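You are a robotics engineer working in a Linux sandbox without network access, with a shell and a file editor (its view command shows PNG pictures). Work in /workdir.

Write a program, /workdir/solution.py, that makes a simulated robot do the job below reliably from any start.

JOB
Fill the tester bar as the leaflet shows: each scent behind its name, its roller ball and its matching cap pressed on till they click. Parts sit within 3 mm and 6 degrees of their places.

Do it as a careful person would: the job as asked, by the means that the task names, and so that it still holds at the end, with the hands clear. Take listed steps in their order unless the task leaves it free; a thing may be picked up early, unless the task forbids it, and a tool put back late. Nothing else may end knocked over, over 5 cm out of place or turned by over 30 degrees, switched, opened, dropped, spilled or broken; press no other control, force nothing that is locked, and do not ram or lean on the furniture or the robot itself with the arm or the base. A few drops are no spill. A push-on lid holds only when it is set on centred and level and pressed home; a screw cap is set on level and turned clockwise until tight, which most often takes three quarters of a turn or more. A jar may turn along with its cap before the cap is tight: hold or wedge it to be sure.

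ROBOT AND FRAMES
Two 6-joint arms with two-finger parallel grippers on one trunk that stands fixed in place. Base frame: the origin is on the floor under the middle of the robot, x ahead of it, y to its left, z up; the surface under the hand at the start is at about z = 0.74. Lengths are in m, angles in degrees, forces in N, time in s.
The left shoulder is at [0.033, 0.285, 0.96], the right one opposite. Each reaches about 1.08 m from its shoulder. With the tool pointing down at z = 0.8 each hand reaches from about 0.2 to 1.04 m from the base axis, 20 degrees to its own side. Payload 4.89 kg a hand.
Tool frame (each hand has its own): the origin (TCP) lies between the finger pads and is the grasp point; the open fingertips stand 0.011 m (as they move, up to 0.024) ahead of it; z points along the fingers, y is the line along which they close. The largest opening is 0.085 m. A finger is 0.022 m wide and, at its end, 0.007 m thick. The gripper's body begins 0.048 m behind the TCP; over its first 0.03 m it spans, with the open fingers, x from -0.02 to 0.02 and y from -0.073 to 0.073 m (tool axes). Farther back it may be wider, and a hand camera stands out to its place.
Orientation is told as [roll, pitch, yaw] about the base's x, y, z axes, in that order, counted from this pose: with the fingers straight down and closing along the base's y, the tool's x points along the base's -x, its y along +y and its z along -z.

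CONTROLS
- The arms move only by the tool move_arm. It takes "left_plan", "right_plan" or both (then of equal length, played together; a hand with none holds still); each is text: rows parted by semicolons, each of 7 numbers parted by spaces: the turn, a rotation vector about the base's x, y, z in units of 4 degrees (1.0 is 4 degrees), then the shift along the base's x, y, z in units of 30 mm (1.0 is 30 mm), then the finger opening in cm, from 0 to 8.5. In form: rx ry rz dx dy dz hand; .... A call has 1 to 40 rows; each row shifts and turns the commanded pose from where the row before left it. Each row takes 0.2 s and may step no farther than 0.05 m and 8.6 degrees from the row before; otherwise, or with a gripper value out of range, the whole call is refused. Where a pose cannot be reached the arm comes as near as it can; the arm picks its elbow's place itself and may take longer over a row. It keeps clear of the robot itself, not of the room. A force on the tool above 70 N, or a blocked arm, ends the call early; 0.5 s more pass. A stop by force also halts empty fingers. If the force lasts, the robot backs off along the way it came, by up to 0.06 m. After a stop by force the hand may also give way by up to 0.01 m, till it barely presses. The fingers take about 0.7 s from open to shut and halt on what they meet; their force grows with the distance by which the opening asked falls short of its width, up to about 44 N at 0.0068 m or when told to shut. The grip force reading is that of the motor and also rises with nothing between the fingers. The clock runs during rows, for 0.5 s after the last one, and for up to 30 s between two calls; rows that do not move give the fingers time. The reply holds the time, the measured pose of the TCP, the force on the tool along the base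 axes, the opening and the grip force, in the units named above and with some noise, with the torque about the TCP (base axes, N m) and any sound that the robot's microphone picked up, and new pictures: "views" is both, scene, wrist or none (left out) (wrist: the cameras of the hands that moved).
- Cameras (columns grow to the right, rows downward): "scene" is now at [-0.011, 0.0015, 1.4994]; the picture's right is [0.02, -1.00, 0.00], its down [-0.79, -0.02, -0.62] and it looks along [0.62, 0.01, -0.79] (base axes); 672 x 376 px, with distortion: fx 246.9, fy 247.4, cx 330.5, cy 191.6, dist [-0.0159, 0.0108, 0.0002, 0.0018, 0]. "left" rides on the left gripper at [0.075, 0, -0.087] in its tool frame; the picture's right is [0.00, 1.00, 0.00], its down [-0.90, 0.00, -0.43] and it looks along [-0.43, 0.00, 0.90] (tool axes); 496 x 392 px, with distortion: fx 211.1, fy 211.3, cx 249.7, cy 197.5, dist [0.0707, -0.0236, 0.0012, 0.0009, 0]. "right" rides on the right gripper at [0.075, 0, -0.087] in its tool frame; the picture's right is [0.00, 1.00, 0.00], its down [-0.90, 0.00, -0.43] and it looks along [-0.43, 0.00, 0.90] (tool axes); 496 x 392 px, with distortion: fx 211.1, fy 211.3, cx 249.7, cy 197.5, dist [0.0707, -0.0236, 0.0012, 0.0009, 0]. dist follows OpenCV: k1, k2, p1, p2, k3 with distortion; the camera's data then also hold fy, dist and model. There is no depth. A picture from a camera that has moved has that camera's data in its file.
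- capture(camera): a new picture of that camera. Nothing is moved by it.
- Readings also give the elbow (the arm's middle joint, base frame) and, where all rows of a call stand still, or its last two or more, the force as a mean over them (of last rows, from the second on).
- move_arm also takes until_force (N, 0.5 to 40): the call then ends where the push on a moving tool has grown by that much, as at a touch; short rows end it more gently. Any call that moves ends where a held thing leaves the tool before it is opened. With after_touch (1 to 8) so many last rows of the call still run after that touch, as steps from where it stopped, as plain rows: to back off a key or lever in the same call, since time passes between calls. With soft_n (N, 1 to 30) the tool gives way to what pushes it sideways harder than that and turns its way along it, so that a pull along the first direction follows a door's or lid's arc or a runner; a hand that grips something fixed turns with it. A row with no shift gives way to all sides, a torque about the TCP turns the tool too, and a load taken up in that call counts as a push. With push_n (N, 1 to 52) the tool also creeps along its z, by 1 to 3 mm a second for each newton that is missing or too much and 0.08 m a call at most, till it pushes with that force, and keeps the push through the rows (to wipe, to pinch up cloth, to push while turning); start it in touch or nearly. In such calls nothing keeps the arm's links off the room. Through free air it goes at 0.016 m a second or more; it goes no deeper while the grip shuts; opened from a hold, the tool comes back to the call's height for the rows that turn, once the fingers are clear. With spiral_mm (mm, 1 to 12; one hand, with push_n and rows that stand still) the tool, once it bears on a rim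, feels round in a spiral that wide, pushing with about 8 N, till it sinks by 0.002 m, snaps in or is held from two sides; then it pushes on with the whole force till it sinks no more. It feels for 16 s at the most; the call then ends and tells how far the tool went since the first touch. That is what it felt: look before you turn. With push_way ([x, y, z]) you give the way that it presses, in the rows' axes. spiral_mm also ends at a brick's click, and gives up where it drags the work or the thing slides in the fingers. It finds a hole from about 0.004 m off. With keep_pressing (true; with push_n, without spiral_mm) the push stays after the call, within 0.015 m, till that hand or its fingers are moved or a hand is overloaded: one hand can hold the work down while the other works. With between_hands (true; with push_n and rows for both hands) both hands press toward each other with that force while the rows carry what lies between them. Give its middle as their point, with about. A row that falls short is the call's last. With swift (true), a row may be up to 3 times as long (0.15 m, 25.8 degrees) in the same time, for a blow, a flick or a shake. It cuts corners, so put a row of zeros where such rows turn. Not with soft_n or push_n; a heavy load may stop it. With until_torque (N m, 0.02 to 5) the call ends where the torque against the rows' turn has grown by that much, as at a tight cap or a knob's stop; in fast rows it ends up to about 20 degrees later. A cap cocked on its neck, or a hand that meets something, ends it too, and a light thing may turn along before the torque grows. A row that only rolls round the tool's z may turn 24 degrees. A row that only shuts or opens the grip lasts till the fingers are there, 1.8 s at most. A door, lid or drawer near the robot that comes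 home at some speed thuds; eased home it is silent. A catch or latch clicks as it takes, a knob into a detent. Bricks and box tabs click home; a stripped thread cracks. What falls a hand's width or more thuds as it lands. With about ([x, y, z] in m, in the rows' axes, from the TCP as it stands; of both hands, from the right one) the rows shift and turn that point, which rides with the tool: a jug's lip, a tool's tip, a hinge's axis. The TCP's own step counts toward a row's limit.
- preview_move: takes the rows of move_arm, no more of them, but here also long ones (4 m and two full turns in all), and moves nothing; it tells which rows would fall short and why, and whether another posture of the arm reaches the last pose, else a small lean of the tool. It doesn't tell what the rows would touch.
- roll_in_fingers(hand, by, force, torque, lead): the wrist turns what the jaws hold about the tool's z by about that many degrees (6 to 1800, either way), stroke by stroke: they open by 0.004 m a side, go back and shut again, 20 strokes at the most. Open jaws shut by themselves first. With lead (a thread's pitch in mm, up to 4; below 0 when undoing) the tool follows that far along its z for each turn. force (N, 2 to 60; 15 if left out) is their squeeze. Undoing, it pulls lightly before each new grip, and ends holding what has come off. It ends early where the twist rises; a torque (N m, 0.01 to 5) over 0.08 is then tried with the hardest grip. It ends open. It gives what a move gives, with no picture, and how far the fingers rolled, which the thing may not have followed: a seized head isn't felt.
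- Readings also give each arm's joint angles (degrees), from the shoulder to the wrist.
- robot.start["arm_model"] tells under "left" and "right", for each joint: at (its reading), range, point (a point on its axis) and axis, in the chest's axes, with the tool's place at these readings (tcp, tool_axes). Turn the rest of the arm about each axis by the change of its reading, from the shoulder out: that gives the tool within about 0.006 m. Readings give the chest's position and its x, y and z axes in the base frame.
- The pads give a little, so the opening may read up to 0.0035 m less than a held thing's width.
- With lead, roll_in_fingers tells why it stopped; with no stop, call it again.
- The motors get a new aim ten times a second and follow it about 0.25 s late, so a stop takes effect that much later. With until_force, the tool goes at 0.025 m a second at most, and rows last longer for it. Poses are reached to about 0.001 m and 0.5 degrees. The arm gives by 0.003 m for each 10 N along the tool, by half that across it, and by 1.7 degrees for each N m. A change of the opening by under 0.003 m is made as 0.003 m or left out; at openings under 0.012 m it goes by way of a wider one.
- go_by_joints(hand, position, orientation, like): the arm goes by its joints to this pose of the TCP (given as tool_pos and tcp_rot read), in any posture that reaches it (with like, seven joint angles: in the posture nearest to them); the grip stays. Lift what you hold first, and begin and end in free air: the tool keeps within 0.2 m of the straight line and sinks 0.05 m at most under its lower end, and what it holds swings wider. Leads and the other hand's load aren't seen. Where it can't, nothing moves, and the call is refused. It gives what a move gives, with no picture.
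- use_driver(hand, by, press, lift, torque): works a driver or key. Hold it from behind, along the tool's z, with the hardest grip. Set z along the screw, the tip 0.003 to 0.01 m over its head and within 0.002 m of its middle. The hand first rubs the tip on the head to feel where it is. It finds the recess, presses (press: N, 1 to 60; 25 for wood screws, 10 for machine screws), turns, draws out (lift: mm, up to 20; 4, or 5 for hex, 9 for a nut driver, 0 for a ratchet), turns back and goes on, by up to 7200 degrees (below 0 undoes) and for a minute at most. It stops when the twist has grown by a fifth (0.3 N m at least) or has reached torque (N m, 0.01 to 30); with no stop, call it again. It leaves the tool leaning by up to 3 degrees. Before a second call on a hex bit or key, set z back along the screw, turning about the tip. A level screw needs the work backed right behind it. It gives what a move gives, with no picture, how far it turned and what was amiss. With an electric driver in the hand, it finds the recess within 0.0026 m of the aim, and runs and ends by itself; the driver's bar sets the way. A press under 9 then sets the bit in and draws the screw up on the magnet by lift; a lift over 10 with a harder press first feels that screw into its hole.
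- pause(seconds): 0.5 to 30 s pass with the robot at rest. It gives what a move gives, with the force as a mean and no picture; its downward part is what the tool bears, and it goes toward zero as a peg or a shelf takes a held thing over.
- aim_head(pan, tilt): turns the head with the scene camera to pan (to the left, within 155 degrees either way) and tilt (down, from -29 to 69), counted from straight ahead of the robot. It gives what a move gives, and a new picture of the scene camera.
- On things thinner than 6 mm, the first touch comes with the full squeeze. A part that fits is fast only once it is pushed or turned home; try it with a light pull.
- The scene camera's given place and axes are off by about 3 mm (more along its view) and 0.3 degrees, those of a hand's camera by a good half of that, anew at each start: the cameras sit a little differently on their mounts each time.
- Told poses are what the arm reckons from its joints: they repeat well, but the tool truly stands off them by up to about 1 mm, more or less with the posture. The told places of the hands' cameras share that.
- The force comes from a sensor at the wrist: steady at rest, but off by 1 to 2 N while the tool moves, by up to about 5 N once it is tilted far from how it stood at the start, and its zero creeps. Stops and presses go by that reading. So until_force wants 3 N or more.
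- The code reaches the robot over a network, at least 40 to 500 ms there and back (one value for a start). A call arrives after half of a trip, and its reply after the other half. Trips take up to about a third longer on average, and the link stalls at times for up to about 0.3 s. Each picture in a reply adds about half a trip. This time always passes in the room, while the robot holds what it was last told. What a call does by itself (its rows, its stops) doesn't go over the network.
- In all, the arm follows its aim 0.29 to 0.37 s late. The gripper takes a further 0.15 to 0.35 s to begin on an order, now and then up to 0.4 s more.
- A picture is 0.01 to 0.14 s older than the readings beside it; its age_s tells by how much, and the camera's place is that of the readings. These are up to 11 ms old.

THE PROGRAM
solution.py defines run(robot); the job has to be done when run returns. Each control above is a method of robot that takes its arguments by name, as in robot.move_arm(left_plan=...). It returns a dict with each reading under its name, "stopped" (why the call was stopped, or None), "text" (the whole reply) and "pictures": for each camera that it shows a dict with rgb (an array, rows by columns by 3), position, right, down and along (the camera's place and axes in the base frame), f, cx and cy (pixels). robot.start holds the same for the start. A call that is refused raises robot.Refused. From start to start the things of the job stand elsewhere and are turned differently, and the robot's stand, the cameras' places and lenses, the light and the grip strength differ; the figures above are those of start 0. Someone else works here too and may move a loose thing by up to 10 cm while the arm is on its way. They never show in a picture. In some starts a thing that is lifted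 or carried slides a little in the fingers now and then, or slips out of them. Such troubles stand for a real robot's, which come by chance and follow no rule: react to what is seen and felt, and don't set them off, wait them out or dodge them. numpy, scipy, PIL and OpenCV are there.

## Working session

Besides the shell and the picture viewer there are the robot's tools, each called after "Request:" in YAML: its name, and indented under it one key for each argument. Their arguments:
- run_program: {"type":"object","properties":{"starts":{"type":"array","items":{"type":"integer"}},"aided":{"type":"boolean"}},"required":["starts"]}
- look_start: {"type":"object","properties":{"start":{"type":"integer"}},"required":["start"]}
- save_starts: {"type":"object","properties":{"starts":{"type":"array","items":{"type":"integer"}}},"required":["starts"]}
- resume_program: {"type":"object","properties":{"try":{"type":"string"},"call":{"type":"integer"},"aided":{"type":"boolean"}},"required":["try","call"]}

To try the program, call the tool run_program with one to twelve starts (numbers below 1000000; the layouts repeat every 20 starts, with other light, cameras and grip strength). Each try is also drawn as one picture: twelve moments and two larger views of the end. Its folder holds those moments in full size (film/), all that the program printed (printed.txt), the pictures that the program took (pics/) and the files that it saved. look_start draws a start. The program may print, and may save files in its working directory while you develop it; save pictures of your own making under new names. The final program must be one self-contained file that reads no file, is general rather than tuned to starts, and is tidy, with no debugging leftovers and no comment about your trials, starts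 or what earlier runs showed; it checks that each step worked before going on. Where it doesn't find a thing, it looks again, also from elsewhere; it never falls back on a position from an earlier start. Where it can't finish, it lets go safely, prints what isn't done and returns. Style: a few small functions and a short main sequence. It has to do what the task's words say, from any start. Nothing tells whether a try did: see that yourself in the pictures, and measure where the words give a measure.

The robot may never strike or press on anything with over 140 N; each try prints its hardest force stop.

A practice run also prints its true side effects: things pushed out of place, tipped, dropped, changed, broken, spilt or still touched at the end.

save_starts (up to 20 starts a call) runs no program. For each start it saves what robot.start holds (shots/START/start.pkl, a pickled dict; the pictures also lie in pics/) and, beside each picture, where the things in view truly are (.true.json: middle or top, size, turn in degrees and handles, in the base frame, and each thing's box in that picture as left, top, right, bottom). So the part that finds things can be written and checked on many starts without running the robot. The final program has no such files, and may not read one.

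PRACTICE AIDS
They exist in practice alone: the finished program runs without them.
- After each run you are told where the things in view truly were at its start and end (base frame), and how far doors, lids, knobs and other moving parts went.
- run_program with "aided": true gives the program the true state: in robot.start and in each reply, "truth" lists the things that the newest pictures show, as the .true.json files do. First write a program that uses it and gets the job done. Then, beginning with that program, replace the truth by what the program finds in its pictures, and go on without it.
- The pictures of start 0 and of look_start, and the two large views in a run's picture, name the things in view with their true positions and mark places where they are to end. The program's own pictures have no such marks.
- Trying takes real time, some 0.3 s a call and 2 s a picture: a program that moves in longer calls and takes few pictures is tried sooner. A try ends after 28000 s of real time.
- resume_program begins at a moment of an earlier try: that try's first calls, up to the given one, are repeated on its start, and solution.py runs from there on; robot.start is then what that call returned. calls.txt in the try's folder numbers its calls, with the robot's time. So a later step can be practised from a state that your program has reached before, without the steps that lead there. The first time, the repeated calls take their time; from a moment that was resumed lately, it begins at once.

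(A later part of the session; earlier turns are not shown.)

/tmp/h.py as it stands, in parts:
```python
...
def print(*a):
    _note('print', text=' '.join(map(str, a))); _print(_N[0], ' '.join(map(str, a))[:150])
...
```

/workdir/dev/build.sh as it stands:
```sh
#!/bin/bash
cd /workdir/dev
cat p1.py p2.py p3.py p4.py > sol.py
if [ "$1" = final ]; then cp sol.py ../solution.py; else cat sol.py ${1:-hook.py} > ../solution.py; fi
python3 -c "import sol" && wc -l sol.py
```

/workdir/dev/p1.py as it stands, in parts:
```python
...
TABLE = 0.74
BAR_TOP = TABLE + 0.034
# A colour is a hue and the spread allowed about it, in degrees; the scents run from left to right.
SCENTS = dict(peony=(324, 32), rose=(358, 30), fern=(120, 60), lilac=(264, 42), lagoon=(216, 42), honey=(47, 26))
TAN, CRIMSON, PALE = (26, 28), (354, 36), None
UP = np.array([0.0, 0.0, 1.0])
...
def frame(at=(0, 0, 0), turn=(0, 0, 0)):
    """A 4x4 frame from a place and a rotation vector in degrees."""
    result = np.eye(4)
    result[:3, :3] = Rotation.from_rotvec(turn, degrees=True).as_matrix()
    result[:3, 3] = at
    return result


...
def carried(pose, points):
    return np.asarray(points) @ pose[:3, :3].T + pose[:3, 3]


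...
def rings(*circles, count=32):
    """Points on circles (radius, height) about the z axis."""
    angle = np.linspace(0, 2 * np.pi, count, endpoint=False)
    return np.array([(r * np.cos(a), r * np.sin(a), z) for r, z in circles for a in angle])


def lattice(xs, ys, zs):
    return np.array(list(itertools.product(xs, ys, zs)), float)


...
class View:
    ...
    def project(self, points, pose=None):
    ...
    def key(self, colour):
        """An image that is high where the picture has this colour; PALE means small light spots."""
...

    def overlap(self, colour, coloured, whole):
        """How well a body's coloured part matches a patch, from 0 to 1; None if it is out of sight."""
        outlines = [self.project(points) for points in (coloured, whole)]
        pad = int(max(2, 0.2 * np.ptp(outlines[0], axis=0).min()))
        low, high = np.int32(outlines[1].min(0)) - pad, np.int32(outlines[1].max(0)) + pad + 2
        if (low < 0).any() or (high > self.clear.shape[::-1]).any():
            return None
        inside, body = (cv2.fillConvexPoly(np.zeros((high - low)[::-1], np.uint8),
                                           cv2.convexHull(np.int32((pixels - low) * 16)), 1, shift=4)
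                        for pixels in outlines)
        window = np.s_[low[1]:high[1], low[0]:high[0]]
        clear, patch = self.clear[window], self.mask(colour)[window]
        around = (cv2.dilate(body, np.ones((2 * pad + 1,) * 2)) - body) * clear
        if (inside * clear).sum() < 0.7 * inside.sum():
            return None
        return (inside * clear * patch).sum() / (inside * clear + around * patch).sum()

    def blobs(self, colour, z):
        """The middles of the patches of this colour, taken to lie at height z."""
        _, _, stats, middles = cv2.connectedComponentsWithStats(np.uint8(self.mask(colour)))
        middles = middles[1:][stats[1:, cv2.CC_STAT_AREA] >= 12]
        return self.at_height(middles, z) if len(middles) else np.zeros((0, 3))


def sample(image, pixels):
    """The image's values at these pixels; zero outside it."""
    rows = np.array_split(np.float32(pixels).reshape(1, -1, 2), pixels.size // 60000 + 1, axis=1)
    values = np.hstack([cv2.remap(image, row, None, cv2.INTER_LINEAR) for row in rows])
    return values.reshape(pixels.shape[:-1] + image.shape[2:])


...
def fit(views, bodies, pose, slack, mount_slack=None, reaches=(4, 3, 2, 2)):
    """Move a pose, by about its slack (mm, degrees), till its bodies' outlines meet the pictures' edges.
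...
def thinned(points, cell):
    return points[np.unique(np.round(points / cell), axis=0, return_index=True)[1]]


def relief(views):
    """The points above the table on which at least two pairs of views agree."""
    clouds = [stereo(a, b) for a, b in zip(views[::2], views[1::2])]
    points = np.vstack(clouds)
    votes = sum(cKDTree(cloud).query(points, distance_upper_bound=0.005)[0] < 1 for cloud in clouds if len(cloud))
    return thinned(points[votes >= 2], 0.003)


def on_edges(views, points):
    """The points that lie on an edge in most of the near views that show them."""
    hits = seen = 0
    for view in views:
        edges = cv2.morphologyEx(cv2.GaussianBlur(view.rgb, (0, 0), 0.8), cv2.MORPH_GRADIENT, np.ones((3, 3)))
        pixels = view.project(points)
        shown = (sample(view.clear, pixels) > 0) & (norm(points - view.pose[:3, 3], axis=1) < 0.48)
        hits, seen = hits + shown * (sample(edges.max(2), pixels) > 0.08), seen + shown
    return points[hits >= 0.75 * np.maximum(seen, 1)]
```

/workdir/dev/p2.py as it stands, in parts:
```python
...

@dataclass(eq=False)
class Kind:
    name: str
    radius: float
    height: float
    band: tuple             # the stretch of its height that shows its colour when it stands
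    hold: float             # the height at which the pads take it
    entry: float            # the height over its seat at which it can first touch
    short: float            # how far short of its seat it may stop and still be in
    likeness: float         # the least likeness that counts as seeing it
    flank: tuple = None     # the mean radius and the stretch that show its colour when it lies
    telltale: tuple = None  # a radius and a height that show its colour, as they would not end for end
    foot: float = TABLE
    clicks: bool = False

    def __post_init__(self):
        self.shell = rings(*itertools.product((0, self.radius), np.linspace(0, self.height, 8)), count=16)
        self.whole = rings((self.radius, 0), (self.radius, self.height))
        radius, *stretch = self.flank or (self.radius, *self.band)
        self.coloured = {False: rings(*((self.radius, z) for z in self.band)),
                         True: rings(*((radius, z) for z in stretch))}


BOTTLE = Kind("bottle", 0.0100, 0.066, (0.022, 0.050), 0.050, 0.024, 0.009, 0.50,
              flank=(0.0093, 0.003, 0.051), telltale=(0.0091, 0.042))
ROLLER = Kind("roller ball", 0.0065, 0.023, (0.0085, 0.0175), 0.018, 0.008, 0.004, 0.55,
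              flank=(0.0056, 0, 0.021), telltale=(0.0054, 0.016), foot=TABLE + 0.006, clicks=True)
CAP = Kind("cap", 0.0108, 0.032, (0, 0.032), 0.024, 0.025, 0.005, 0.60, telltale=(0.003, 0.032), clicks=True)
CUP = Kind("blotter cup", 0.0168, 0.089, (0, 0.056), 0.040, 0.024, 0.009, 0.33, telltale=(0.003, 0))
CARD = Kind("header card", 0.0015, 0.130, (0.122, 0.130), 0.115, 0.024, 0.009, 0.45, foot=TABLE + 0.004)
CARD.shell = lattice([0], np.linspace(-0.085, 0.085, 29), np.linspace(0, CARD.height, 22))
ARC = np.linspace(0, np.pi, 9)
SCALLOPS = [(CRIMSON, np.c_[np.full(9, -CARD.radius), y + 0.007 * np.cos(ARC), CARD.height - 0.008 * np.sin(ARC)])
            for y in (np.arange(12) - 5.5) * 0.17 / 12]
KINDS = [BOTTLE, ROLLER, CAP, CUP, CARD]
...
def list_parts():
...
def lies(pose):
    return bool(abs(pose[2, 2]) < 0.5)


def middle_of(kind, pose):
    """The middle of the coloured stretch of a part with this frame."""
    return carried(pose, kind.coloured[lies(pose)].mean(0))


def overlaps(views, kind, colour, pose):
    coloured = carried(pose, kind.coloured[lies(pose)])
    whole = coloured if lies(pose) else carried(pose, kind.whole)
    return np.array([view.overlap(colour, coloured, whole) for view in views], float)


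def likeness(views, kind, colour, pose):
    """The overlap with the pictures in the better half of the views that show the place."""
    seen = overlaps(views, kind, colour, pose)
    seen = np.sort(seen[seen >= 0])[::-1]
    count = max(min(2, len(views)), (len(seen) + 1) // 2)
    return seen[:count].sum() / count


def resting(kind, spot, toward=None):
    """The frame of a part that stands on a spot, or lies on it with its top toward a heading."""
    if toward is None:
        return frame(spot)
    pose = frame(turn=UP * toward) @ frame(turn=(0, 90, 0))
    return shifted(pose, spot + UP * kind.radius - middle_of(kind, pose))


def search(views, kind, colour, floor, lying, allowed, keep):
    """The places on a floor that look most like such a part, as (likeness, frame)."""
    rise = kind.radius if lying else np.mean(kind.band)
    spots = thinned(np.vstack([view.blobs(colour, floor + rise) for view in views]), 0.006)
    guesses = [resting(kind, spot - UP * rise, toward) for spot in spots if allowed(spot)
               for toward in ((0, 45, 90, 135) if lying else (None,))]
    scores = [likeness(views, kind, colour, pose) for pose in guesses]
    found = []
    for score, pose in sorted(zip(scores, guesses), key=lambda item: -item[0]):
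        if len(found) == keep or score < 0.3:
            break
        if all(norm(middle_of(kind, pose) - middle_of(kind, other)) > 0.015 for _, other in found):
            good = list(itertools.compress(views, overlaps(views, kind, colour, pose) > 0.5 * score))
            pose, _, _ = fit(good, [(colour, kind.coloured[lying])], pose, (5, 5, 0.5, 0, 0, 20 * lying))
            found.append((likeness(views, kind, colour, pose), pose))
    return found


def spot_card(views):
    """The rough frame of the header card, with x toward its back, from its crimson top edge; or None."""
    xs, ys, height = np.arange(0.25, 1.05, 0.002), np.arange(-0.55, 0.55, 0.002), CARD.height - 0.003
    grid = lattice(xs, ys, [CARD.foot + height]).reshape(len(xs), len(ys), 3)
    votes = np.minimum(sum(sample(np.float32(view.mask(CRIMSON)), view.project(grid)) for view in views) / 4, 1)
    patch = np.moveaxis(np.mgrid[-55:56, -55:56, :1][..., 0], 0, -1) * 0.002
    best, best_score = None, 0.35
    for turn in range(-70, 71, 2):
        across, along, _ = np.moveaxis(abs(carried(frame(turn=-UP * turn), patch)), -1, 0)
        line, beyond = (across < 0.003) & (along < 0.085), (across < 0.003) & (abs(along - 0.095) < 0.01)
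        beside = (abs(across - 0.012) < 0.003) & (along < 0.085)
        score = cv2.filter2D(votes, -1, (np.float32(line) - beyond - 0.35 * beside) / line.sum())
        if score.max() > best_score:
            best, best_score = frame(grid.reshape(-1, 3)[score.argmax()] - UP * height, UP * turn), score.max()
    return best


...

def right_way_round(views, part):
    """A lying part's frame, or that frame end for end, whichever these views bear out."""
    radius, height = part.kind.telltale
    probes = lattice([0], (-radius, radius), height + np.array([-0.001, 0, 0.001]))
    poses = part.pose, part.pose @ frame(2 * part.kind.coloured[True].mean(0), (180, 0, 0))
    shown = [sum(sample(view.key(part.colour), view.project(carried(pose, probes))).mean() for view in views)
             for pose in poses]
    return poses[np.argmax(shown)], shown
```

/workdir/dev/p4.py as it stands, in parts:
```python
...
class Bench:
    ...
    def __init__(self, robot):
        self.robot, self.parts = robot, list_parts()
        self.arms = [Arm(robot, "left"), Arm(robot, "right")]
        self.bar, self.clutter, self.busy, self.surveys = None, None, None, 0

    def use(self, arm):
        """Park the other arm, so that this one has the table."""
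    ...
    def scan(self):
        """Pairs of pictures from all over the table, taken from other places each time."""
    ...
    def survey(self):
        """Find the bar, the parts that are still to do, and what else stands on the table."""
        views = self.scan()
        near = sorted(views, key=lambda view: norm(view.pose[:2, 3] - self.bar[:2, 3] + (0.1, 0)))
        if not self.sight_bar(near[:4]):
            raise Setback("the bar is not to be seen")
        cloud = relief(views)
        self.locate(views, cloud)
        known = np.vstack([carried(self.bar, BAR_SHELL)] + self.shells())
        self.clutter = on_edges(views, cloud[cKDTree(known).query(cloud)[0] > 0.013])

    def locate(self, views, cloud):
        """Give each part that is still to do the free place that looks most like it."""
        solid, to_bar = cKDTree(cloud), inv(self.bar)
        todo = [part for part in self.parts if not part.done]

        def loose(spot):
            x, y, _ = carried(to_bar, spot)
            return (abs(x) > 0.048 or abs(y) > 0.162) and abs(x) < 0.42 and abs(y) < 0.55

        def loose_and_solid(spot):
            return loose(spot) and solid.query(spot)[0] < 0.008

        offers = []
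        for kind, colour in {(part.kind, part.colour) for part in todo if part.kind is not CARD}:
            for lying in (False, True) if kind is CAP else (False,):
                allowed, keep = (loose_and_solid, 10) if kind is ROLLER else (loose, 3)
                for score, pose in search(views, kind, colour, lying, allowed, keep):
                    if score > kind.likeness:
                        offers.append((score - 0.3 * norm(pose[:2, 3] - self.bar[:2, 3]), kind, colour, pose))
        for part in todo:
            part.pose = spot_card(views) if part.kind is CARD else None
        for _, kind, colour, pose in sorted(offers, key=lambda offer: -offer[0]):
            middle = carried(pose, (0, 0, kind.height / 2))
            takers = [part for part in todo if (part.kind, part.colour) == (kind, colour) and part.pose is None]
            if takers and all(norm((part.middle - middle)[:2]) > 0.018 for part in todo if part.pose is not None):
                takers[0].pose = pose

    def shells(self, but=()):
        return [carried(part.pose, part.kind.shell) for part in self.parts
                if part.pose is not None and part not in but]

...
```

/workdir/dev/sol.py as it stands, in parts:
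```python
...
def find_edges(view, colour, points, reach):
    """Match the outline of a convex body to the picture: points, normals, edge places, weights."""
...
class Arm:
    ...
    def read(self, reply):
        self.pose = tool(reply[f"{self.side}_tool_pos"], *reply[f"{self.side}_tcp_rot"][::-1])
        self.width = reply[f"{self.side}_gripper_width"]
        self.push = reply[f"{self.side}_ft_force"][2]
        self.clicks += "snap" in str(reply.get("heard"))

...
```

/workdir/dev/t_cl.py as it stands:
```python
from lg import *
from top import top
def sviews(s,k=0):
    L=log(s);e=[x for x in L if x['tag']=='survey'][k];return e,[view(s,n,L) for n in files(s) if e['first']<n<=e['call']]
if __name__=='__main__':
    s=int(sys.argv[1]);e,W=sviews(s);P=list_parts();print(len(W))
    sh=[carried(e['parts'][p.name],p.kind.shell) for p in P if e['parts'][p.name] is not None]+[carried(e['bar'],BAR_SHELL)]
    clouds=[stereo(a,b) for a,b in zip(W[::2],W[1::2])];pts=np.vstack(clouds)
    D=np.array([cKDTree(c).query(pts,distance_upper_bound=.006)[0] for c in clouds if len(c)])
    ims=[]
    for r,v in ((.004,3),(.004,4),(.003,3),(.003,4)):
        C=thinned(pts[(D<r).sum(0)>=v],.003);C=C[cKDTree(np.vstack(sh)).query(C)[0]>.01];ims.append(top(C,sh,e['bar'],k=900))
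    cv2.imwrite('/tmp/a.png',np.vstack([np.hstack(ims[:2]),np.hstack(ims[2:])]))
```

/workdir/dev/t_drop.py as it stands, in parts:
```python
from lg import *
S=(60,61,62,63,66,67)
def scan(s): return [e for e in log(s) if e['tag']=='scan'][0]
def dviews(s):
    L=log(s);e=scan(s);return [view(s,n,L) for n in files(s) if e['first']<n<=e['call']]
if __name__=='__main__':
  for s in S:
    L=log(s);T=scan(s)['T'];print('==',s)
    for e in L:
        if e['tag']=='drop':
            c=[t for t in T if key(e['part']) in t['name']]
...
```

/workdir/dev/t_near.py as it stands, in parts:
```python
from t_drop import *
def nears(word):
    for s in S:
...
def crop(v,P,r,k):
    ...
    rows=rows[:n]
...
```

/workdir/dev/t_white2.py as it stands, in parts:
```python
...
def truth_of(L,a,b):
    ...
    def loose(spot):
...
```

```bash
cd /workdir/dev; cp p1.py p1_v2.py; cp p2.py p2_v2.py; cp p4.py p4_v2.py
python3 - <<'E'
import re
def sub(f,a,b):
    s=open(f).read(); assert s.count(a)==1,(f,a,s.count(a)); open(f,'w').write(s.replace(a,b))
# p1
sub('p1.py','BAR_TOP = TABLE + 0.034\n','BAR_TOP = TABLE + 0.034\nTRAY_TOP = TABLE + 0.0145\n')
sub('p1.py','''    def overlap(self, colour, coloured, whole):''','''    def edges(self):
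        return cv2.morphologyEx(cv2.GaussianBlur(self.rgb, (0, 0), 0.8), cv2.MORPH_GRADIENT, np.ones((3, 3))).max(2)

    def near(self, points):
        """The pixels of these points, and which of them are shown from near by."""
        pixels = self.project(points)
        return pixels, (sample(self.clear, pixels) > 0) & (norm(points - self.pose[:3, 3], axis=-1) < 0.48)

    def overlap(self, colour, coloured, whole):''')
sub('p1.py','''        edges = cv2.morphologyEx(cv2.GaussianBlur(view.rgb, (0, 0), 0.8), cv2.MORPH_GRADIENT, np.ones((3, 3)))
        pixels = view.project(points)
        shown = (sample(view.clear, pixels) > 0) & (norm(points - view.pose[:3, 3], axis=1) < 0.48)
        hits, seen = hits + shown * (sample(edges.max(2), pixels) > 0.08), seen + shown
''','''        pixels, shown = view.near(points)
        hits, seen = hits + shown * (sample(view.edges(), pixels) > 0.08), seen + shown
''')
# p2
s=open('p2.py').read()
a=s.index('def search(');b=s.index('def spot_card')
s=s[:a]+'''def search(views, kind, colour, spots, lying, keep):
    """The frames on these spots that look most like such a part, as (likeness, frame)."""
    guesses = [resting(kind, spot, toward) for spot in spots for toward in ((0, 45, 90, 135) if lying else (None,))]
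    scores = [likeness(views, kind, colour, pose) for pose in guesses]
    found = []
    for score, pose in sorted(zip(scores, guesses), key=lambda item: -item[0]):
        if len(found) == keep or score < 0.25:
            break
        if all(norm(middle_of(kind, pose) - middle_of(kind, other)) > 0.015 for _, other in found):
            good = list(itertools.compress(views, overlaps(views, kind, colour, pose) > 0.5 * score))
            pose, _, _ = fit(good, [(colour, kind.coloured[lying])], pose, (5, 5, 0.5, 0, 0, 20 * lying))
            found.append((likeness(views, kind, colour, pose), pose))
    return [(score, pose) for score, pose in found if score > kind.likeness]


def spot_coloured(views, kind, colour, allowed):
    """Where a coloured part may stand or lie on the table, as (score, frame)."""
    for lying in (False, True):
        rise = kind.radius if lying else np.mean(kind.band)
        spots = thinned(np.vstack([view.blobs(colour, TABLE + rise) for view in views]), 0.006)
        yield from search(views, kind, colour, filter(allowed, spots - UP * rise), lying, 3)


def pale_spots(views, z):
    """Small light things at this height, as (how light, place), from the plan view that the pictures agree on."""
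    xs, ys = np.arange(0.26, 0.95, 0.0015), np.arange(-0.6, 0.55, 0.0015)
    grid = lattice(xs, ys, [z]).reshape(len(xs), len(ys), 3)
    layers = []
    for view in views:
        pixels, shown = view.near(grid)
        layers.append(np.ma.array(sample(view.rgb.min(2), pixels), mask=~shown))
    plan = np.float32(np.ma.median(np.ma.array(layers), axis=0).filled(0))
    plan = cv2.morphologyEx(plan, cv2.MORPH_CLOSE, np.ones((5, 5)))
    strokes = [cv2.line(np.zeros((21, 21), np.uint8), (10 - dx, 10 - dy), (10 + dx, 10 + dy), 1)
               for dx, dy in np.int32(np.round(rings((10, 0), count=24)[:12, :2]))]
    ground = np.max([cv2.morphologyEx(plan, cv2.MORPH_OPEN, stroke) for stroke in strokes], axis=0)
    light = cv2.GaussianBlur(plan - ground, (0, 0), 2)
    peaks = (light == cv2.dilate(light, np.ones((11, 11)))) & (light > 0.025)
    return sorted(zip(light[peaks], grid[peaks]), key=lambda peak: -peak[0])


def spot_rollers(views, allowed):
    """Where roller balls may stand in their tray, or lie on it or on the table, as (score, frame)."""
    for floor in (TRAY_TOP, TABLE):
        for light, spot in [peak for peak in pale_spots(views, floor + 0.008) if allowed(peak[1])][:12]:
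            found = search(views, ROLLER, PALE, [np.r_[spot[:2], floor]], True, 1)
            if floor == TRAY_TOP and not (found and found[0][0] > 0.65):
                found = search(views, ROLLER, PALE, [np.r_[spot[:2], ROLLER.foot]], False, 1)
            yield from ((score + 3 * light, pose) for score, pose in found)


'''+s[b:]
a=s.index('def right_way_round')
s=s[:a]+'''def right_way_round(views, part):
    """A lying part's frame, or that frame end for end, whichever these views bear out."""
    poses = part.pose, part.pose @ frame(2 * part.kind.coloured[True].mean(0), (180, 0, 0))
    probes = np.array([carried(pose, part.kind.telltale) for pose in poses])
    shown = sum(sample(view.edges() if part.kind is CUP else view.key(part.colour), view.project(probes))
                for view in views)
    return poses[shown.sum(1).argmax()]
'''
a=s.index('@dataclass(eq=False)\nclass Kind');b=s.index('CARD.shell')
s=s[:a]+'''@dataclass(eq=False)
class Kind:
    name: str
    radius: float
    height: float
    band: tuple             # the stretch of its height that shows its colour when it stands
    hold: float             # the height at which the pads take it
    entry: float            # the height over its seat at which it can first touch
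    short: float            # how far short of its seat it may stop and still be in
    likeness: float         # the least likeness that counts as seeing it
    flank: tuple = None     # the mean radius and the stretch that show its colour when it lies
    foot: float = TABLE
    clicks: bool = False

    def __post_init__(self):
        self.shell = rings(*itertools.product((0, self.radius), np.linspace(0, self.height, 8)), count=16)
        self.whole = rings((self.radius, 0), (self.radius, self.height))
        radius, *stretch = self.flank or (self.radius, *self.band)
        self.coloured = {False: rings(*((self.radius, z) for z in self.band)),
                         True: rings(*((radius, z) for z in stretch))}


BOTTLE = Kind("bottle", 0.0100, 0.066, (0.022, 0.050), 0.050, 0.024, 0.009, 0.50, flank=(0.0093, 0.003, 0.051))
ROLLER = Kind("roller ball", 0.0065, 0.023, (0.0085, 0.0175), 0.018, 0.008, 0.004, 0.40, flank=(0.0056, 0, 0.021),
              foot=TABLE + 0.006, clicks=True)
CAP = Kind("cap", 0.0108, 0.032, (0, 0.032), 0.024, 0.025, 0.005, 0.60, clicks=True)
CUP = Kind("blotter cup", 0.0168, 0.089, (0, 0.056), 0.040, 0.024, 0.009, 0.33)
CARD = Kind("header card", 0.0015, 0.130, (0.122, 0.130), 0.115, 0.024, 0.009, 0.45, foot=TABLE + 0.004)
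# The points that tell the top of a lying part from its foot: a wider body, a closed end, the blotters.
BOTTLE.telltale = lattice([0], (-0.0091, 0.0091), (0.041, 0.042, 0.043))
ROLLER.telltale = lattice([0], (-0.0054, 0.0054), (0.015, 0.016, 0.017))
CAP.telltale = lattice((-0.003, 0, 0.003), (-0.003, 0, 0.003), [CAP.height])
CUP.telltale = lattice([0], np.linspace(-0.012, 0.012, 13), (0.072, 0.078, 0.084))
'''+s[b:]
open('p2.py','w').write(s)
# p4
s=open('p4.py').read()
a=s.index('    def locate(');b=s.index('    def shells(')
s=s[:a]+'''    def loose(self, spot):
        """Whether a spot lies around the bar, where its parts are laid out."""
        x, y, _ = abs(carried(inv(self.bar), spot))
        return (x > 0.048 or y > 0.162) and x < 0.42 and y < 0.55

    def locate(self, views):
        """Give each part that is still to do the free place that looks most like it."""
        todo, offers = [part for part in self.parts if not part.done], []
        for kind, colour in {(part.kind, part.colour) for part in todo if part.kind is not CARD}:
            for score, pose in (spot_rollers(views, self.loose) if kind is ROLLER
                                else spot_coloured(views, kind, colour, self.loose)):
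                middle = middle_of(kind, pose)
                misses = sum(missed is kind and norm(middle - place) < 0.005 for missed, place in self.misses)
                offers.append((score - 0.3 * norm(middle - self.bar[:3, 3]) - 0.15 * misses, kind, colour, pose))
        for part in todo:
            part.pose = spot_card(views) if part.kind is CARD else None
        for _, kind, colour, pose in sorted(offers, key=lambda offer: (offer[1] is ROLLER, -offer[0])):
            takers = [part for part in todo if (part.kind, part.colour) == (kind, colour) and part.pose is None]
            if takers and all(norm((shell - middle_of(kind, pose))[:, :2], axis=1).min() > 0.006
                              for shell in self.shells()):
                takers[0].pose = pose

'''+s[b:]
s=s.replace('''        cloud = relief(views)
        self.locate(views, cloud)
        known =''','''        self.locate(views)
        cloud, known = relief(views),''')
s=s.replace('''        self.bar, self.clutter, self.busy, self.surveys = None, None, None, 0
''','''        self.bar, self.clutter, self.busy, self.surveys = None, None, None, 0
        self.misses = []    # the kinds and places of the tries that failed
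''')
open('p4.py','w').write(s)
E
cat > t_loc.py <<'E'
from t_white2 import *
import copy
class B0(Bench):
    def __init__(s): s.parts,s.misses=list_parts(),[]
def cases(args):
    for a in args:
        s,_,k=a.partition(':');s=int(s);L=log(s)
        if k=='d': e,W=scan(s),dviews(s);e0=[x for x in L if x['tag']=='survey'][0];todo=e0['parts'];bar=e0['bar']
        else: e,W=sviews(s,int(k or 0));todo=e['parts'];bar=e['bar']
        yield a,L,e,W,todo,bar
if __name__=='__main__':
  for a,L,e,W,todo,bar in cases(sys.argv[1:]):
    b=B0();b.bar=bar
    for p in b.parts: p.done=p.name not in todo;p.pose=bar@frame(p.seat) if p.done else None
    t=time.time();b.locate(W);T=truth_of(L,e['first'],e['call']);o=[]
    for p in b.parts:
        if p.done: continue
        if p.pose is None: o.append(f'{p.name} NONE');continue
        m=carried(p.pose,UP*p.kind.height/2);c=[t for t in T if key(p.name) in t['name']];u=min(c,key=lambda t:norm((t['centre']-m)[:2])) if c else None
        d=norm((u['centre']-m)[:2]) if u else 9
        old=todo[p.name] if a[-1]!='d' else None
        same=old is not None and any(q is not None and norm(carried(q,UP*p.kind.height/2)-m)<.003 for n,q in todo.items() if key(n)==key(p.name))
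        if d<(.004 if not p.lying else .036 if p.kind is CUP else .015) and (u['tilt']>45)==p.lying and abs(u['centre'][2]-m[2])<.004:
            if p.lying and p.kind is not CAP: o.append(f'({p.name} lying ok {d*1000:.0f})')
        elif not same or d<.02: o.append(f"{p.name} {'L' if p.lying else 'S'} {m.round(3)} ? {d*1000:.0f} {u and (u['centre'][2],u['tilt'])}")
    print(a,'%.0fs'%(time.time()-t),' | '.join(o),flush=True)
E
./build.sh && (python3 t_loc.py 40 41 42 43 44 45 48 48:1 54:1 49 > /tmp/l1.txt 2>&1 & python3 t_loc.py 60:d 61:d 62:d 63:d 66:d 67:d 50 52 53 > /tmp/l2.txt 2>&1; wait; cat /tmp/l1.txt /tmp/l2.txt)
```

```text
981 sol.py
40 35s 
41 36s header card S [0.748 0.146 0.809] ? 4 (0.809, 2)
42 36s header card S [0.764 0.032 0.809] ? 4 (0.809, 2)
43 39s header card S [0.764 0.198 0.809] ? 6 (0.809, 2)
44 36s header card S [0.792 0.172 0.809] ? 5 (0.809, 2)
45 39s 
48 41s header card S [0.756 0.184 0.809] ? 7 (0.809, 2)
48:1 24s honey roller ball L [ 0.443 -0.099  0.747] ? 206 (0.757, 0) | header card S [0.756 0.184 0.809] ? 7 (0.809, 2)
54:1 7s (blotter cup lying ok 32) | header card S [0.708 0.234 0.809] ? 4 (0.809, 2)
49 37s header card S [0.778 0.21  0.809] ? 5 (0.809, 2)
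60:d 35s (peony bottle lying ok 2) | (peony roller ball lying ok 1) | (rose bottle lying ok 11) | (rose roller ball lying ok 2) | lagoon roller ball S [ 0.561 -0.329  0.758] ? 48 (0.757, 2) | (honey bottle lying ok 10) | (honey roller ball lying ok 1) | honey cap L [ 0.626 -0.037  0.751] ? 79 (0.756, 0) | header card S [0.712 0.17  0.809] ? 5 (0.809, 2)
61:d 32s (peony bottle lying ok 10) | (peony roller ball lying ok 4) | (rose bottle lying ok 1) | (rose roller ball lying ok 2) | lilac roller ball L [ 0.349 -0.259  0.746] ? 236 (0.747, 90) | (lagoon bottle lying ok 10) | lagoon roller ball S [ 0.575 -0.362  0.758] ? 37 (0.761, 90) | (blotter cup lying ok 32) | header card S [0.748 0.146 0.809] ? 4 (0.809, 2)
62:d 39s (peony roller ball lying ok 3) | (lilac bottle lying ok 1) | lilac roller ball S [ 0.528 -0.454  0.758] ? 33 (0.761, 90) | (honey bottle lying ok 10) | header card S [0.762 0.034 0.809] ? 6 (0.809, 2)
63:d 38s (peony roller ball lying ok 4) | (fern bottle lying ok 10) | (lilac bottle lying ok 11) | (lilac roller ball lying ok 0) | lagoon roller ball S [ 0.576 -0.299  0.757] ? 48 (0.757, 0) | (honey bottle lying ok 2) | (honey roller ball lying ok 3) | blotter cup L [0.643 0.122 0.756] ? 667 (0.017, 90) | header card S [0.764 0.2   0.809] ? 5 (0.809, 2)
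66:d 40s (peony bottle lying ok 11) | (peony roller ball lying ok 1) | (rose bottle lying ok 2) | rose roller ball S [ 0.549 -0.278  0.758] ? 54 (0.761, 90) | lilac roller ball S [ 0.54  -0.326  0.758] ? 21 (0.761, 90) | lilac cap L [ 0.72  -0.147  0.752] ? 86 (0.751, 90) | lagoon bottle S [0.657 0.199 0.772] ? 1 (0.782, 37) | lagoon cap S [ 0.723 -0.055  0.756] ? 74 (0.751, 90) | honey bottle L [0.581 0.192 0.755] ? 4 (0.764, 62) | honey cap S [0.684 0.09  0.756] ? 57 (0.751, 90) | (blotter cup lying ok 0) | header card S [0.774 0.196 0.809] ? 7 (0.809, 2)
67:d 40s (peony bottle lying ok 2) | (peony roller ball lying ok 2) | (rose roller ball lying ok 2) | lagoon roller ball S [ 0.611 -0.378  0.758] ? 47 (0.757, 0) | honey roller ball S [0.71  0.037 0.757] ? 210 (0.747, 90) | blotter cup L [ 0.547 -0.078  0.757] ? 604 (0.757, 90) | header card S [0.756 0.14  0.809] ? 5 (0.809, 2)
50 42s header card S [0.756 0.184 0.809] ? 6 (0.809, 2)
52 37s header card S [0.808 0.172 0.809] ? 6 (0.809, 2)
53 40s header card S [0.74  0.174 0.809] ? 7 (0.809, 2)
```

```bash
cd /workdir/dev; cat > t_loc2.py <<'E'
from t_loc import *
from t_near import crop
rows=[]
for a,L,e,W,todo,bar in cases(sys.argv[2:]):
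    b=B0();b.bar=bar
    F=sorted(spot_rollers(W,b.loose),key=lambda f:-f[0]);row=[];kept=[]
    for sc,P in F:
        m=middle_of(ROLLER,P)
        if any(norm((m-k)[:2])<.012 for k in kept): continue
        kept.append(m)
        V=[v for v in W if v.near(np.array([m]))[1][0]];v=min(V,key=lambda v:norm((v.pose[:3,3]-m)[:2]+(.05,0)))
        im=crop(v,m,20,3.5);px=lambda X:np.int32((20-(v.project(X)-v.project(m)))*3.5)
        cv2.polylines(im,[cv2.convexHull(px(carried(P,ROLLER.whole)))],True,(0,255,0),1)
        cv2.putText(im,f"{a} {sc:.2f} {'L' if lies(P) else 'S'}{m[2]*1000-740:.0f}",(2,12),0,.42,(0,0,255),1);cv2.putText(im,f"{m[0]:.2f} {m[1]:.2f}",(2,134),0,.42,(0,0,255),1);row.append(im)
    row=(row+[np.zeros((140,140,3),np.uint8)]*10)[:10];rows.append(np.hstack(row))
cv2.imwrite(sys.argv[1],np.vstack(rows))
E
(python3 t_loc2.py /tmp/a1.png 60:d 61:d 62:d 48:1 & python3 t_loc2.py /tmp/a2.png 63:d 66:d 67:d 53; wait); python3 -c "
import cv2,numpy as np
cv2.imwrite('/tmp/a.png',np.vstack([cv2.imread('/tmp/a1.png'),cv2.imread('/tmp/a2.png')]))"
```

```text
(no output)
```

View /tmp/a.png

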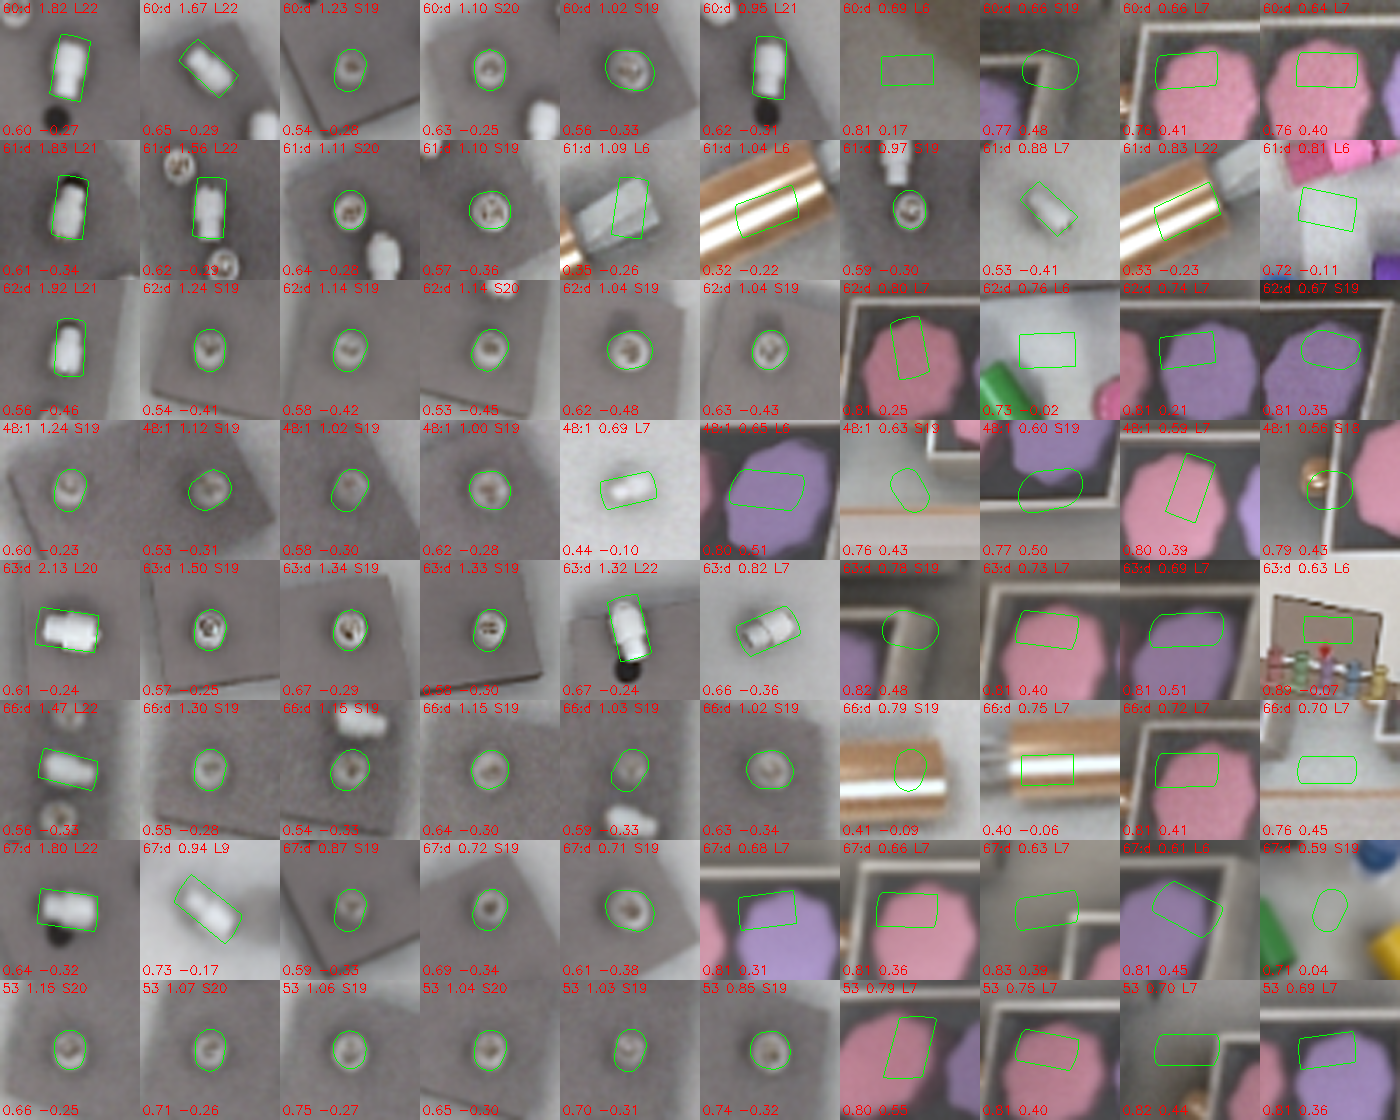

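```bash
cd /workdir/dev; cat > ed.py <<'E'
def sub(f,a,b):
    s=open(f).read(); assert s.count(a)==1,(f,a,s.count(a)); open(f,'w').write(s.replace(a,b))
def between(f,a,b,new):
    s=open(f).read(); i=s.index(a); j=s.index(b,i) if b else len(s); open(f,'w').write(s[:i]+new+s[j:])
E
python3 - <<'E'
from ed import *
sub('p2.py','sample(view.rgb.min(2), pixels), mask','sample(2 * view.rgb.min(2) - view.rgb.max(2), pixels), mask')
sub('p2.py','''        yield from search(views, kind, colour, filter(allowed, spots - UP * rise), lying, 3)
''','''        found = search(views, kind, colour, filter(allowed, spots - UP * rise), lying, 3)
        yield from ((score, pose) for score, pose in found if score > 0.6 or not lying)
''')
sub('p2.py','Small light things at','Small white things at')
E
./build.sh; (python3 t_loc2.py /tmp/a1.png 60:d 61:d 62:d 48:1 & python3 t_loc2.py /tmp/a2.png 63:d 66:d 67:d 53; wait); python3 -c "
import cv2,numpy as np
cv2.imwrite('/tmp/a.png',cv2.resize(np.vstack([cv2.imread('/tmp/a1.png'),cv2.imread('/tmp/a2.png')]),None,fx=.85,fy=.85,interpolation=cv2.INTER_AREA))"
```

```text
982 sol.py
```

View /tmp/a.png

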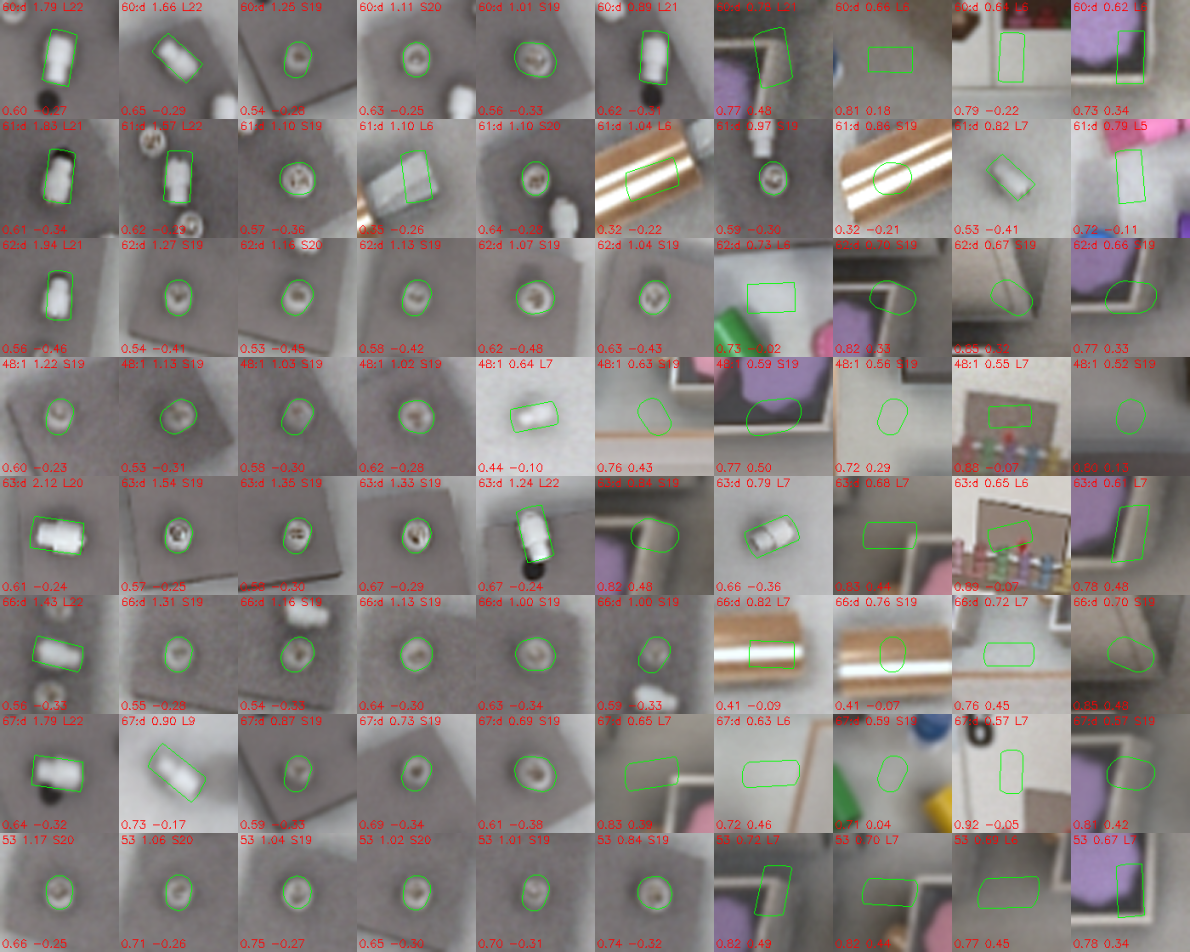

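```bash
cd /workdir/dev; cat > t_feat.py <<'E'
from t_loc import *
POS={'48:1':(.443,-.099),'61:d':(.53,-.41),'63:d':(.66,-.36),'67:d':(.73,-.17)}
for a,L,e,W,todo,bar in cases(sys.argv[1:]):
    b=B0();b.bar=bar;o=[]
    for floor in (TRAY_TOP,TABLE):
        for light,spot in [p for p in pale_spots(W,floor+.008) if b.loose(p[1])][:12]:
            F=search(W,ROLLER,PALE,[np.r_[spot[:2],floor]],True,1)
            if floor==TRAY_TOP and not (F and F[0][0]>.65): F=search(W,ROLLER,PALE,[np.r_[spot[:2],ROLLER.foot]],False,1)
            for sc,P in F:
                m=middle_of(ROLLER,P);V=[v for v in W if v.near(np.array([m]))[1][0]]
                pts=carried(P,ROLLER.coloured[lies(P)])
                w=np.array([find_edges(v,PALE,pts,2)[3].mean() for v in V]);sh=fit(V,[(PALE,ROLLER.coloured[lies(P)])],P,(1,1,.1,0,0,1),reaches=(2,))[1]
                eo=np.array([sample(v.edges(),v.project(find_edges(v,PALE,pts,2)[0])).mean() for v in V[::2]])
                tag='POS' if a in POS and norm(m[:2]-POS[a])<.012 else 'tray' if m[1]<-.2 and m[2]>.753 and m[0]>.5 else ''
                o.append((sc+3*light,f"{'L' if lies(P) else 'S'}{m[2]*1000-740:.0f} {m[:2].round(2)} lk {sc:.2f} li {light:.3f} w {np.median(w):.2f} sh {sh:.2f} e {np.median(eo):.3f} {tag}"))
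    o.sort(reverse=True);tr=[x for x in o if 'tray' in x[1]]
    print('==',a);[print('  %.2f'%s,t) for s,t in tr[-2:]+[x for x in o if x not in tr][:5]]
E
(python3 t_feat.py 48:1 61:d 62:d 53 > /tmp/l1.txt 2>&1 & python3 t_feat.py 63:d 67:d 60:d 66:d > /tmp/l2.txt 2>&1; wait; cat /tmp/l1.txt /tmp/l2.txt)
```

```text
== 48:1
  1.02 S19 [ 0.58 -0.3 ] lk 0.76 li 0.089 w 0.67 sh 0.66 e 0.114 tray
  1.00 S19 [ 0.62 -0.28] lk 0.75 li 0.086 w 0.78 sh 0.70 e 0.131 tray
  0.69 L7 [ 0.44 -0.1 ] lk 0.45 li 0.081 w 0.67 sh 0.54 e 0.122 POS
  0.65 L7 [ 0.53 -0.32] lk 0.52 li 0.045 w 0.52 sh 0.21 e 0.071 
  0.65 L6 [0.8  0.51] lk 0.53 li 0.039 w 0.25 sh 0.23 e 0.070 
  0.63 S19 [0.76 0.43] lk 0.50 li 0.043 w 0.15 sh 0.08 e 0.052 
  0.60 S19 [0.77 0.5 ] lk 0.44 li 0.054 w 0.53 sh 0.29 e 0.227 
== 61:d
  1.10 S19 [ 0.57 -0.36] lk 0.76 li 0.113 w 0.91 sh 0.74 e 0.191 tray
  0.97 S19 [ 0.59 -0.3 ] lk 0.67 li 0.099 w 0.97 sh 0.74 e 0.193 tray
  1.09 L6 [ 0.35 -0.26] lk 0.61 li 0.162 w 0.59 sh 0.27 e 0.134 
  1.04 L6 [ 0.32 -0.22] lk 0.64 li 0.131 w 0.74 sh 0.27 e 0.209 
  0.99 S19 [ 0.35 -0.26] lk 0.62 li 0.126 w 0.71 sh 0.31 e 0.116 
  0.92 L7 [ 0.61 -0.34] lk 0.52 li 0.131 w 0.45 sh 0.30 e 0.180 
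  0.88 L7 [ 0.53 -0.41] lk 0.58 li 0.101 w 0.78 sh 0.56 e 0.153 POS
== 62:d
  1.04 S19 [ 0.62 -0.48] lk 0.72 li 0.107 w 0.72 sh 0.75 e 0.150 tray
  1.04 S19 [ 0.63 -0.43] lk 0.71 li 0.109 w 0.77 sh 0.75 e 0.146 tray
  0.94 L7 [ 0.57 -0.47] lk 0.56 li 0.126 w 0.52 sh 0.38 e 0.198 
  0.80 L7 [0.81 0.25] lk 0.56 li 0.083 w 0.36 sh 0.24 e 0.115 
  0.76 L7 [0.8  0.26] lk 0.55 li 0.071 w 0.53 sh 0.26 e 0.101 
  0.76 L6 [ 0.73 -0.02] lk 0.57 li 0.063 w 0.41 sh 0.19 e 0.083 
  0.74 L7 [0.81 0.21] lk 0.53 li 0.067 w 0.43 sh 0.30 e 0.114 
== 53
  1.03 S19 [ 0.7  -0.31] lk 0.72 li 0.104 w 0.67 sh 0.66 e 0.127 tray
  0.85 S19 [ 0.74 -0.32] lk 0.60 li 0.082 w 0.69 sh 0.70 e 0.107 tray
  0.79 L7 [0.8  0.55] lk 0.56 li 0.075 w 0.57 sh 0.35 e 0.134 
  0.75 L7 [0.81 0.4 ] lk 0.53 li 0.071 w 0.38 sh 0.28 e 0.085 
  0.70 L7 [0.82 0.44] lk 0.52 li 0.061 w 0.47 sh 0.21 e 0.102 
  0.69 L7 [0.81 0.36] lk 0.55 li 0.046 w 0.53 sh 0.27 e 0.151 
  0.69 L7 [0.81 0.51] lk 0.56 li 0.045 w 0.55 sh 0.32 e 0.110 
== 63:d
  1.33 S19 [ 0.58 -0.3 ] lk 0.85 li 0.162 w 0.85 sh 0.78 e 0.198 tray
  1.32 L22 [ 0.67 -0.24] lk 0.75 li 0.191 w 0.99 sh 0.68 e 0.325 tray
  1.35 L8 [ 0.62 -0.24] lk 0.57 li 0.260 w 0.67 sh 0.32 e 0.207 
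  0.82 L7 [ 0.66 -0.36] lk 0.50 li 0.107 w 0.87 sh 0.66 e 0.162 POS
  0.78 S19 [0.82 0.48] lk 0.56 li 0.073 w 0.67 sh 0.33 e 0.153 
  0.76 S18 [ 0.65 -0.36] lk 0.56 li 0.066 w 0.64 sh 0.34 e 0.136 POS
  0.73 L7 [0.81 0.4 ] lk 0.55 li 0.059 w 0.50 sh 0.29 e 0.098 
== 67:d
  0.71 S19 [ 0.61 -0.38] lk 0.54 li 0.057 w 0.46 sh 0.56 e 0.094 tray
  0.56 S19 [ 0.65 -0.36] lk 0.46 li 0.032 w 0.50 sh 0.56 e 0.091 tray
  1.10 L7 [ 0.64 -0.32] lk 0.55 li 0.185 w 0.49 sh 0.35 e 0.191 
  0.94 L9 [ 0.73 -0.17] lk 0.62 li 0.109 w 0.80 sh 0.63 e 0.148 POS
  0.68 L7 [0.81 0.31] lk 0.56 li 0.037 w 0.53 sh 0.23 e 0.114 
  0.66 L7 [0.81 0.36] lk 0.56 li 0.033 w 0.43 sh 0.27 e 0.123 
  0.63 L7 [0.81 0.35] lk 0.53 li 0.034 w 0.37 sh 0.26 e 0.094 
== 60:d
  1.02 S19 [ 0.56 -0.33] lk 0.74 li 0.092 w 0.83 sh 0.68 e 0.142 tray
  0.95 L21 [ 0.62 -0.31] lk 0.71 li 0.082 w 0.82 sh 0.63 e 0.210 tray
  1.07 L7 [ 0.61 -0.27] lk 0.55 li 0.171 w 0.60 sh 0.41 e 0.204 
  0.97 L7 [ 0.65 -0.29] lk 0.45 li 0.172 w 0.47 sh 0.31 e 0.158 
  0.69 L6 [0.81 0.17] lk 0.54 li 0.052 w 0.22 sh 0.13 e 0.083 
  0.68 L6 [ 0.62 -0.31] lk 0.52 li 0.053 w 0.54 sh 0.50 e 0.237 
  0.66 S19 [0.77 0.48] lk 0.57 li 0.030 w 0.71 sh 0.36 e 0.177 
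== 66:d
  0.76 S19 [ 0.99 -0.32] lk 0.42 li 0.113 w 0.52 sh 0.43 e 0.175 tray
  0.61 S19 [ 0.97 -0.38] lk 0.41 li 0.068 w 0.48 sh 0.47 e 0.124 tray
  0.93 L7 [ 0.56 -0.34] lk 0.56 li 0.124 w 0.62 sh 0.34 e 0.172 
  0.83 L7 [ 1.  -0.3] lk 0.40 li 0.141 w 0.62 sh 0.47 e 0.178 
  0.79 S19 [ 0.41 -0.09] lk 0.56 li 0.077 w 0.60 sh 0.34 e 0.198 
  0.76 L7 [ 1.   -0.37] lk 0.46 li 0.099 w 0.61 sh 0.44 e 0.195 
  0.76 L7 [ 0.41 -0.09] lk 0.57 li 0.063 w 0.43 sh 0.16 e 0.183 
```

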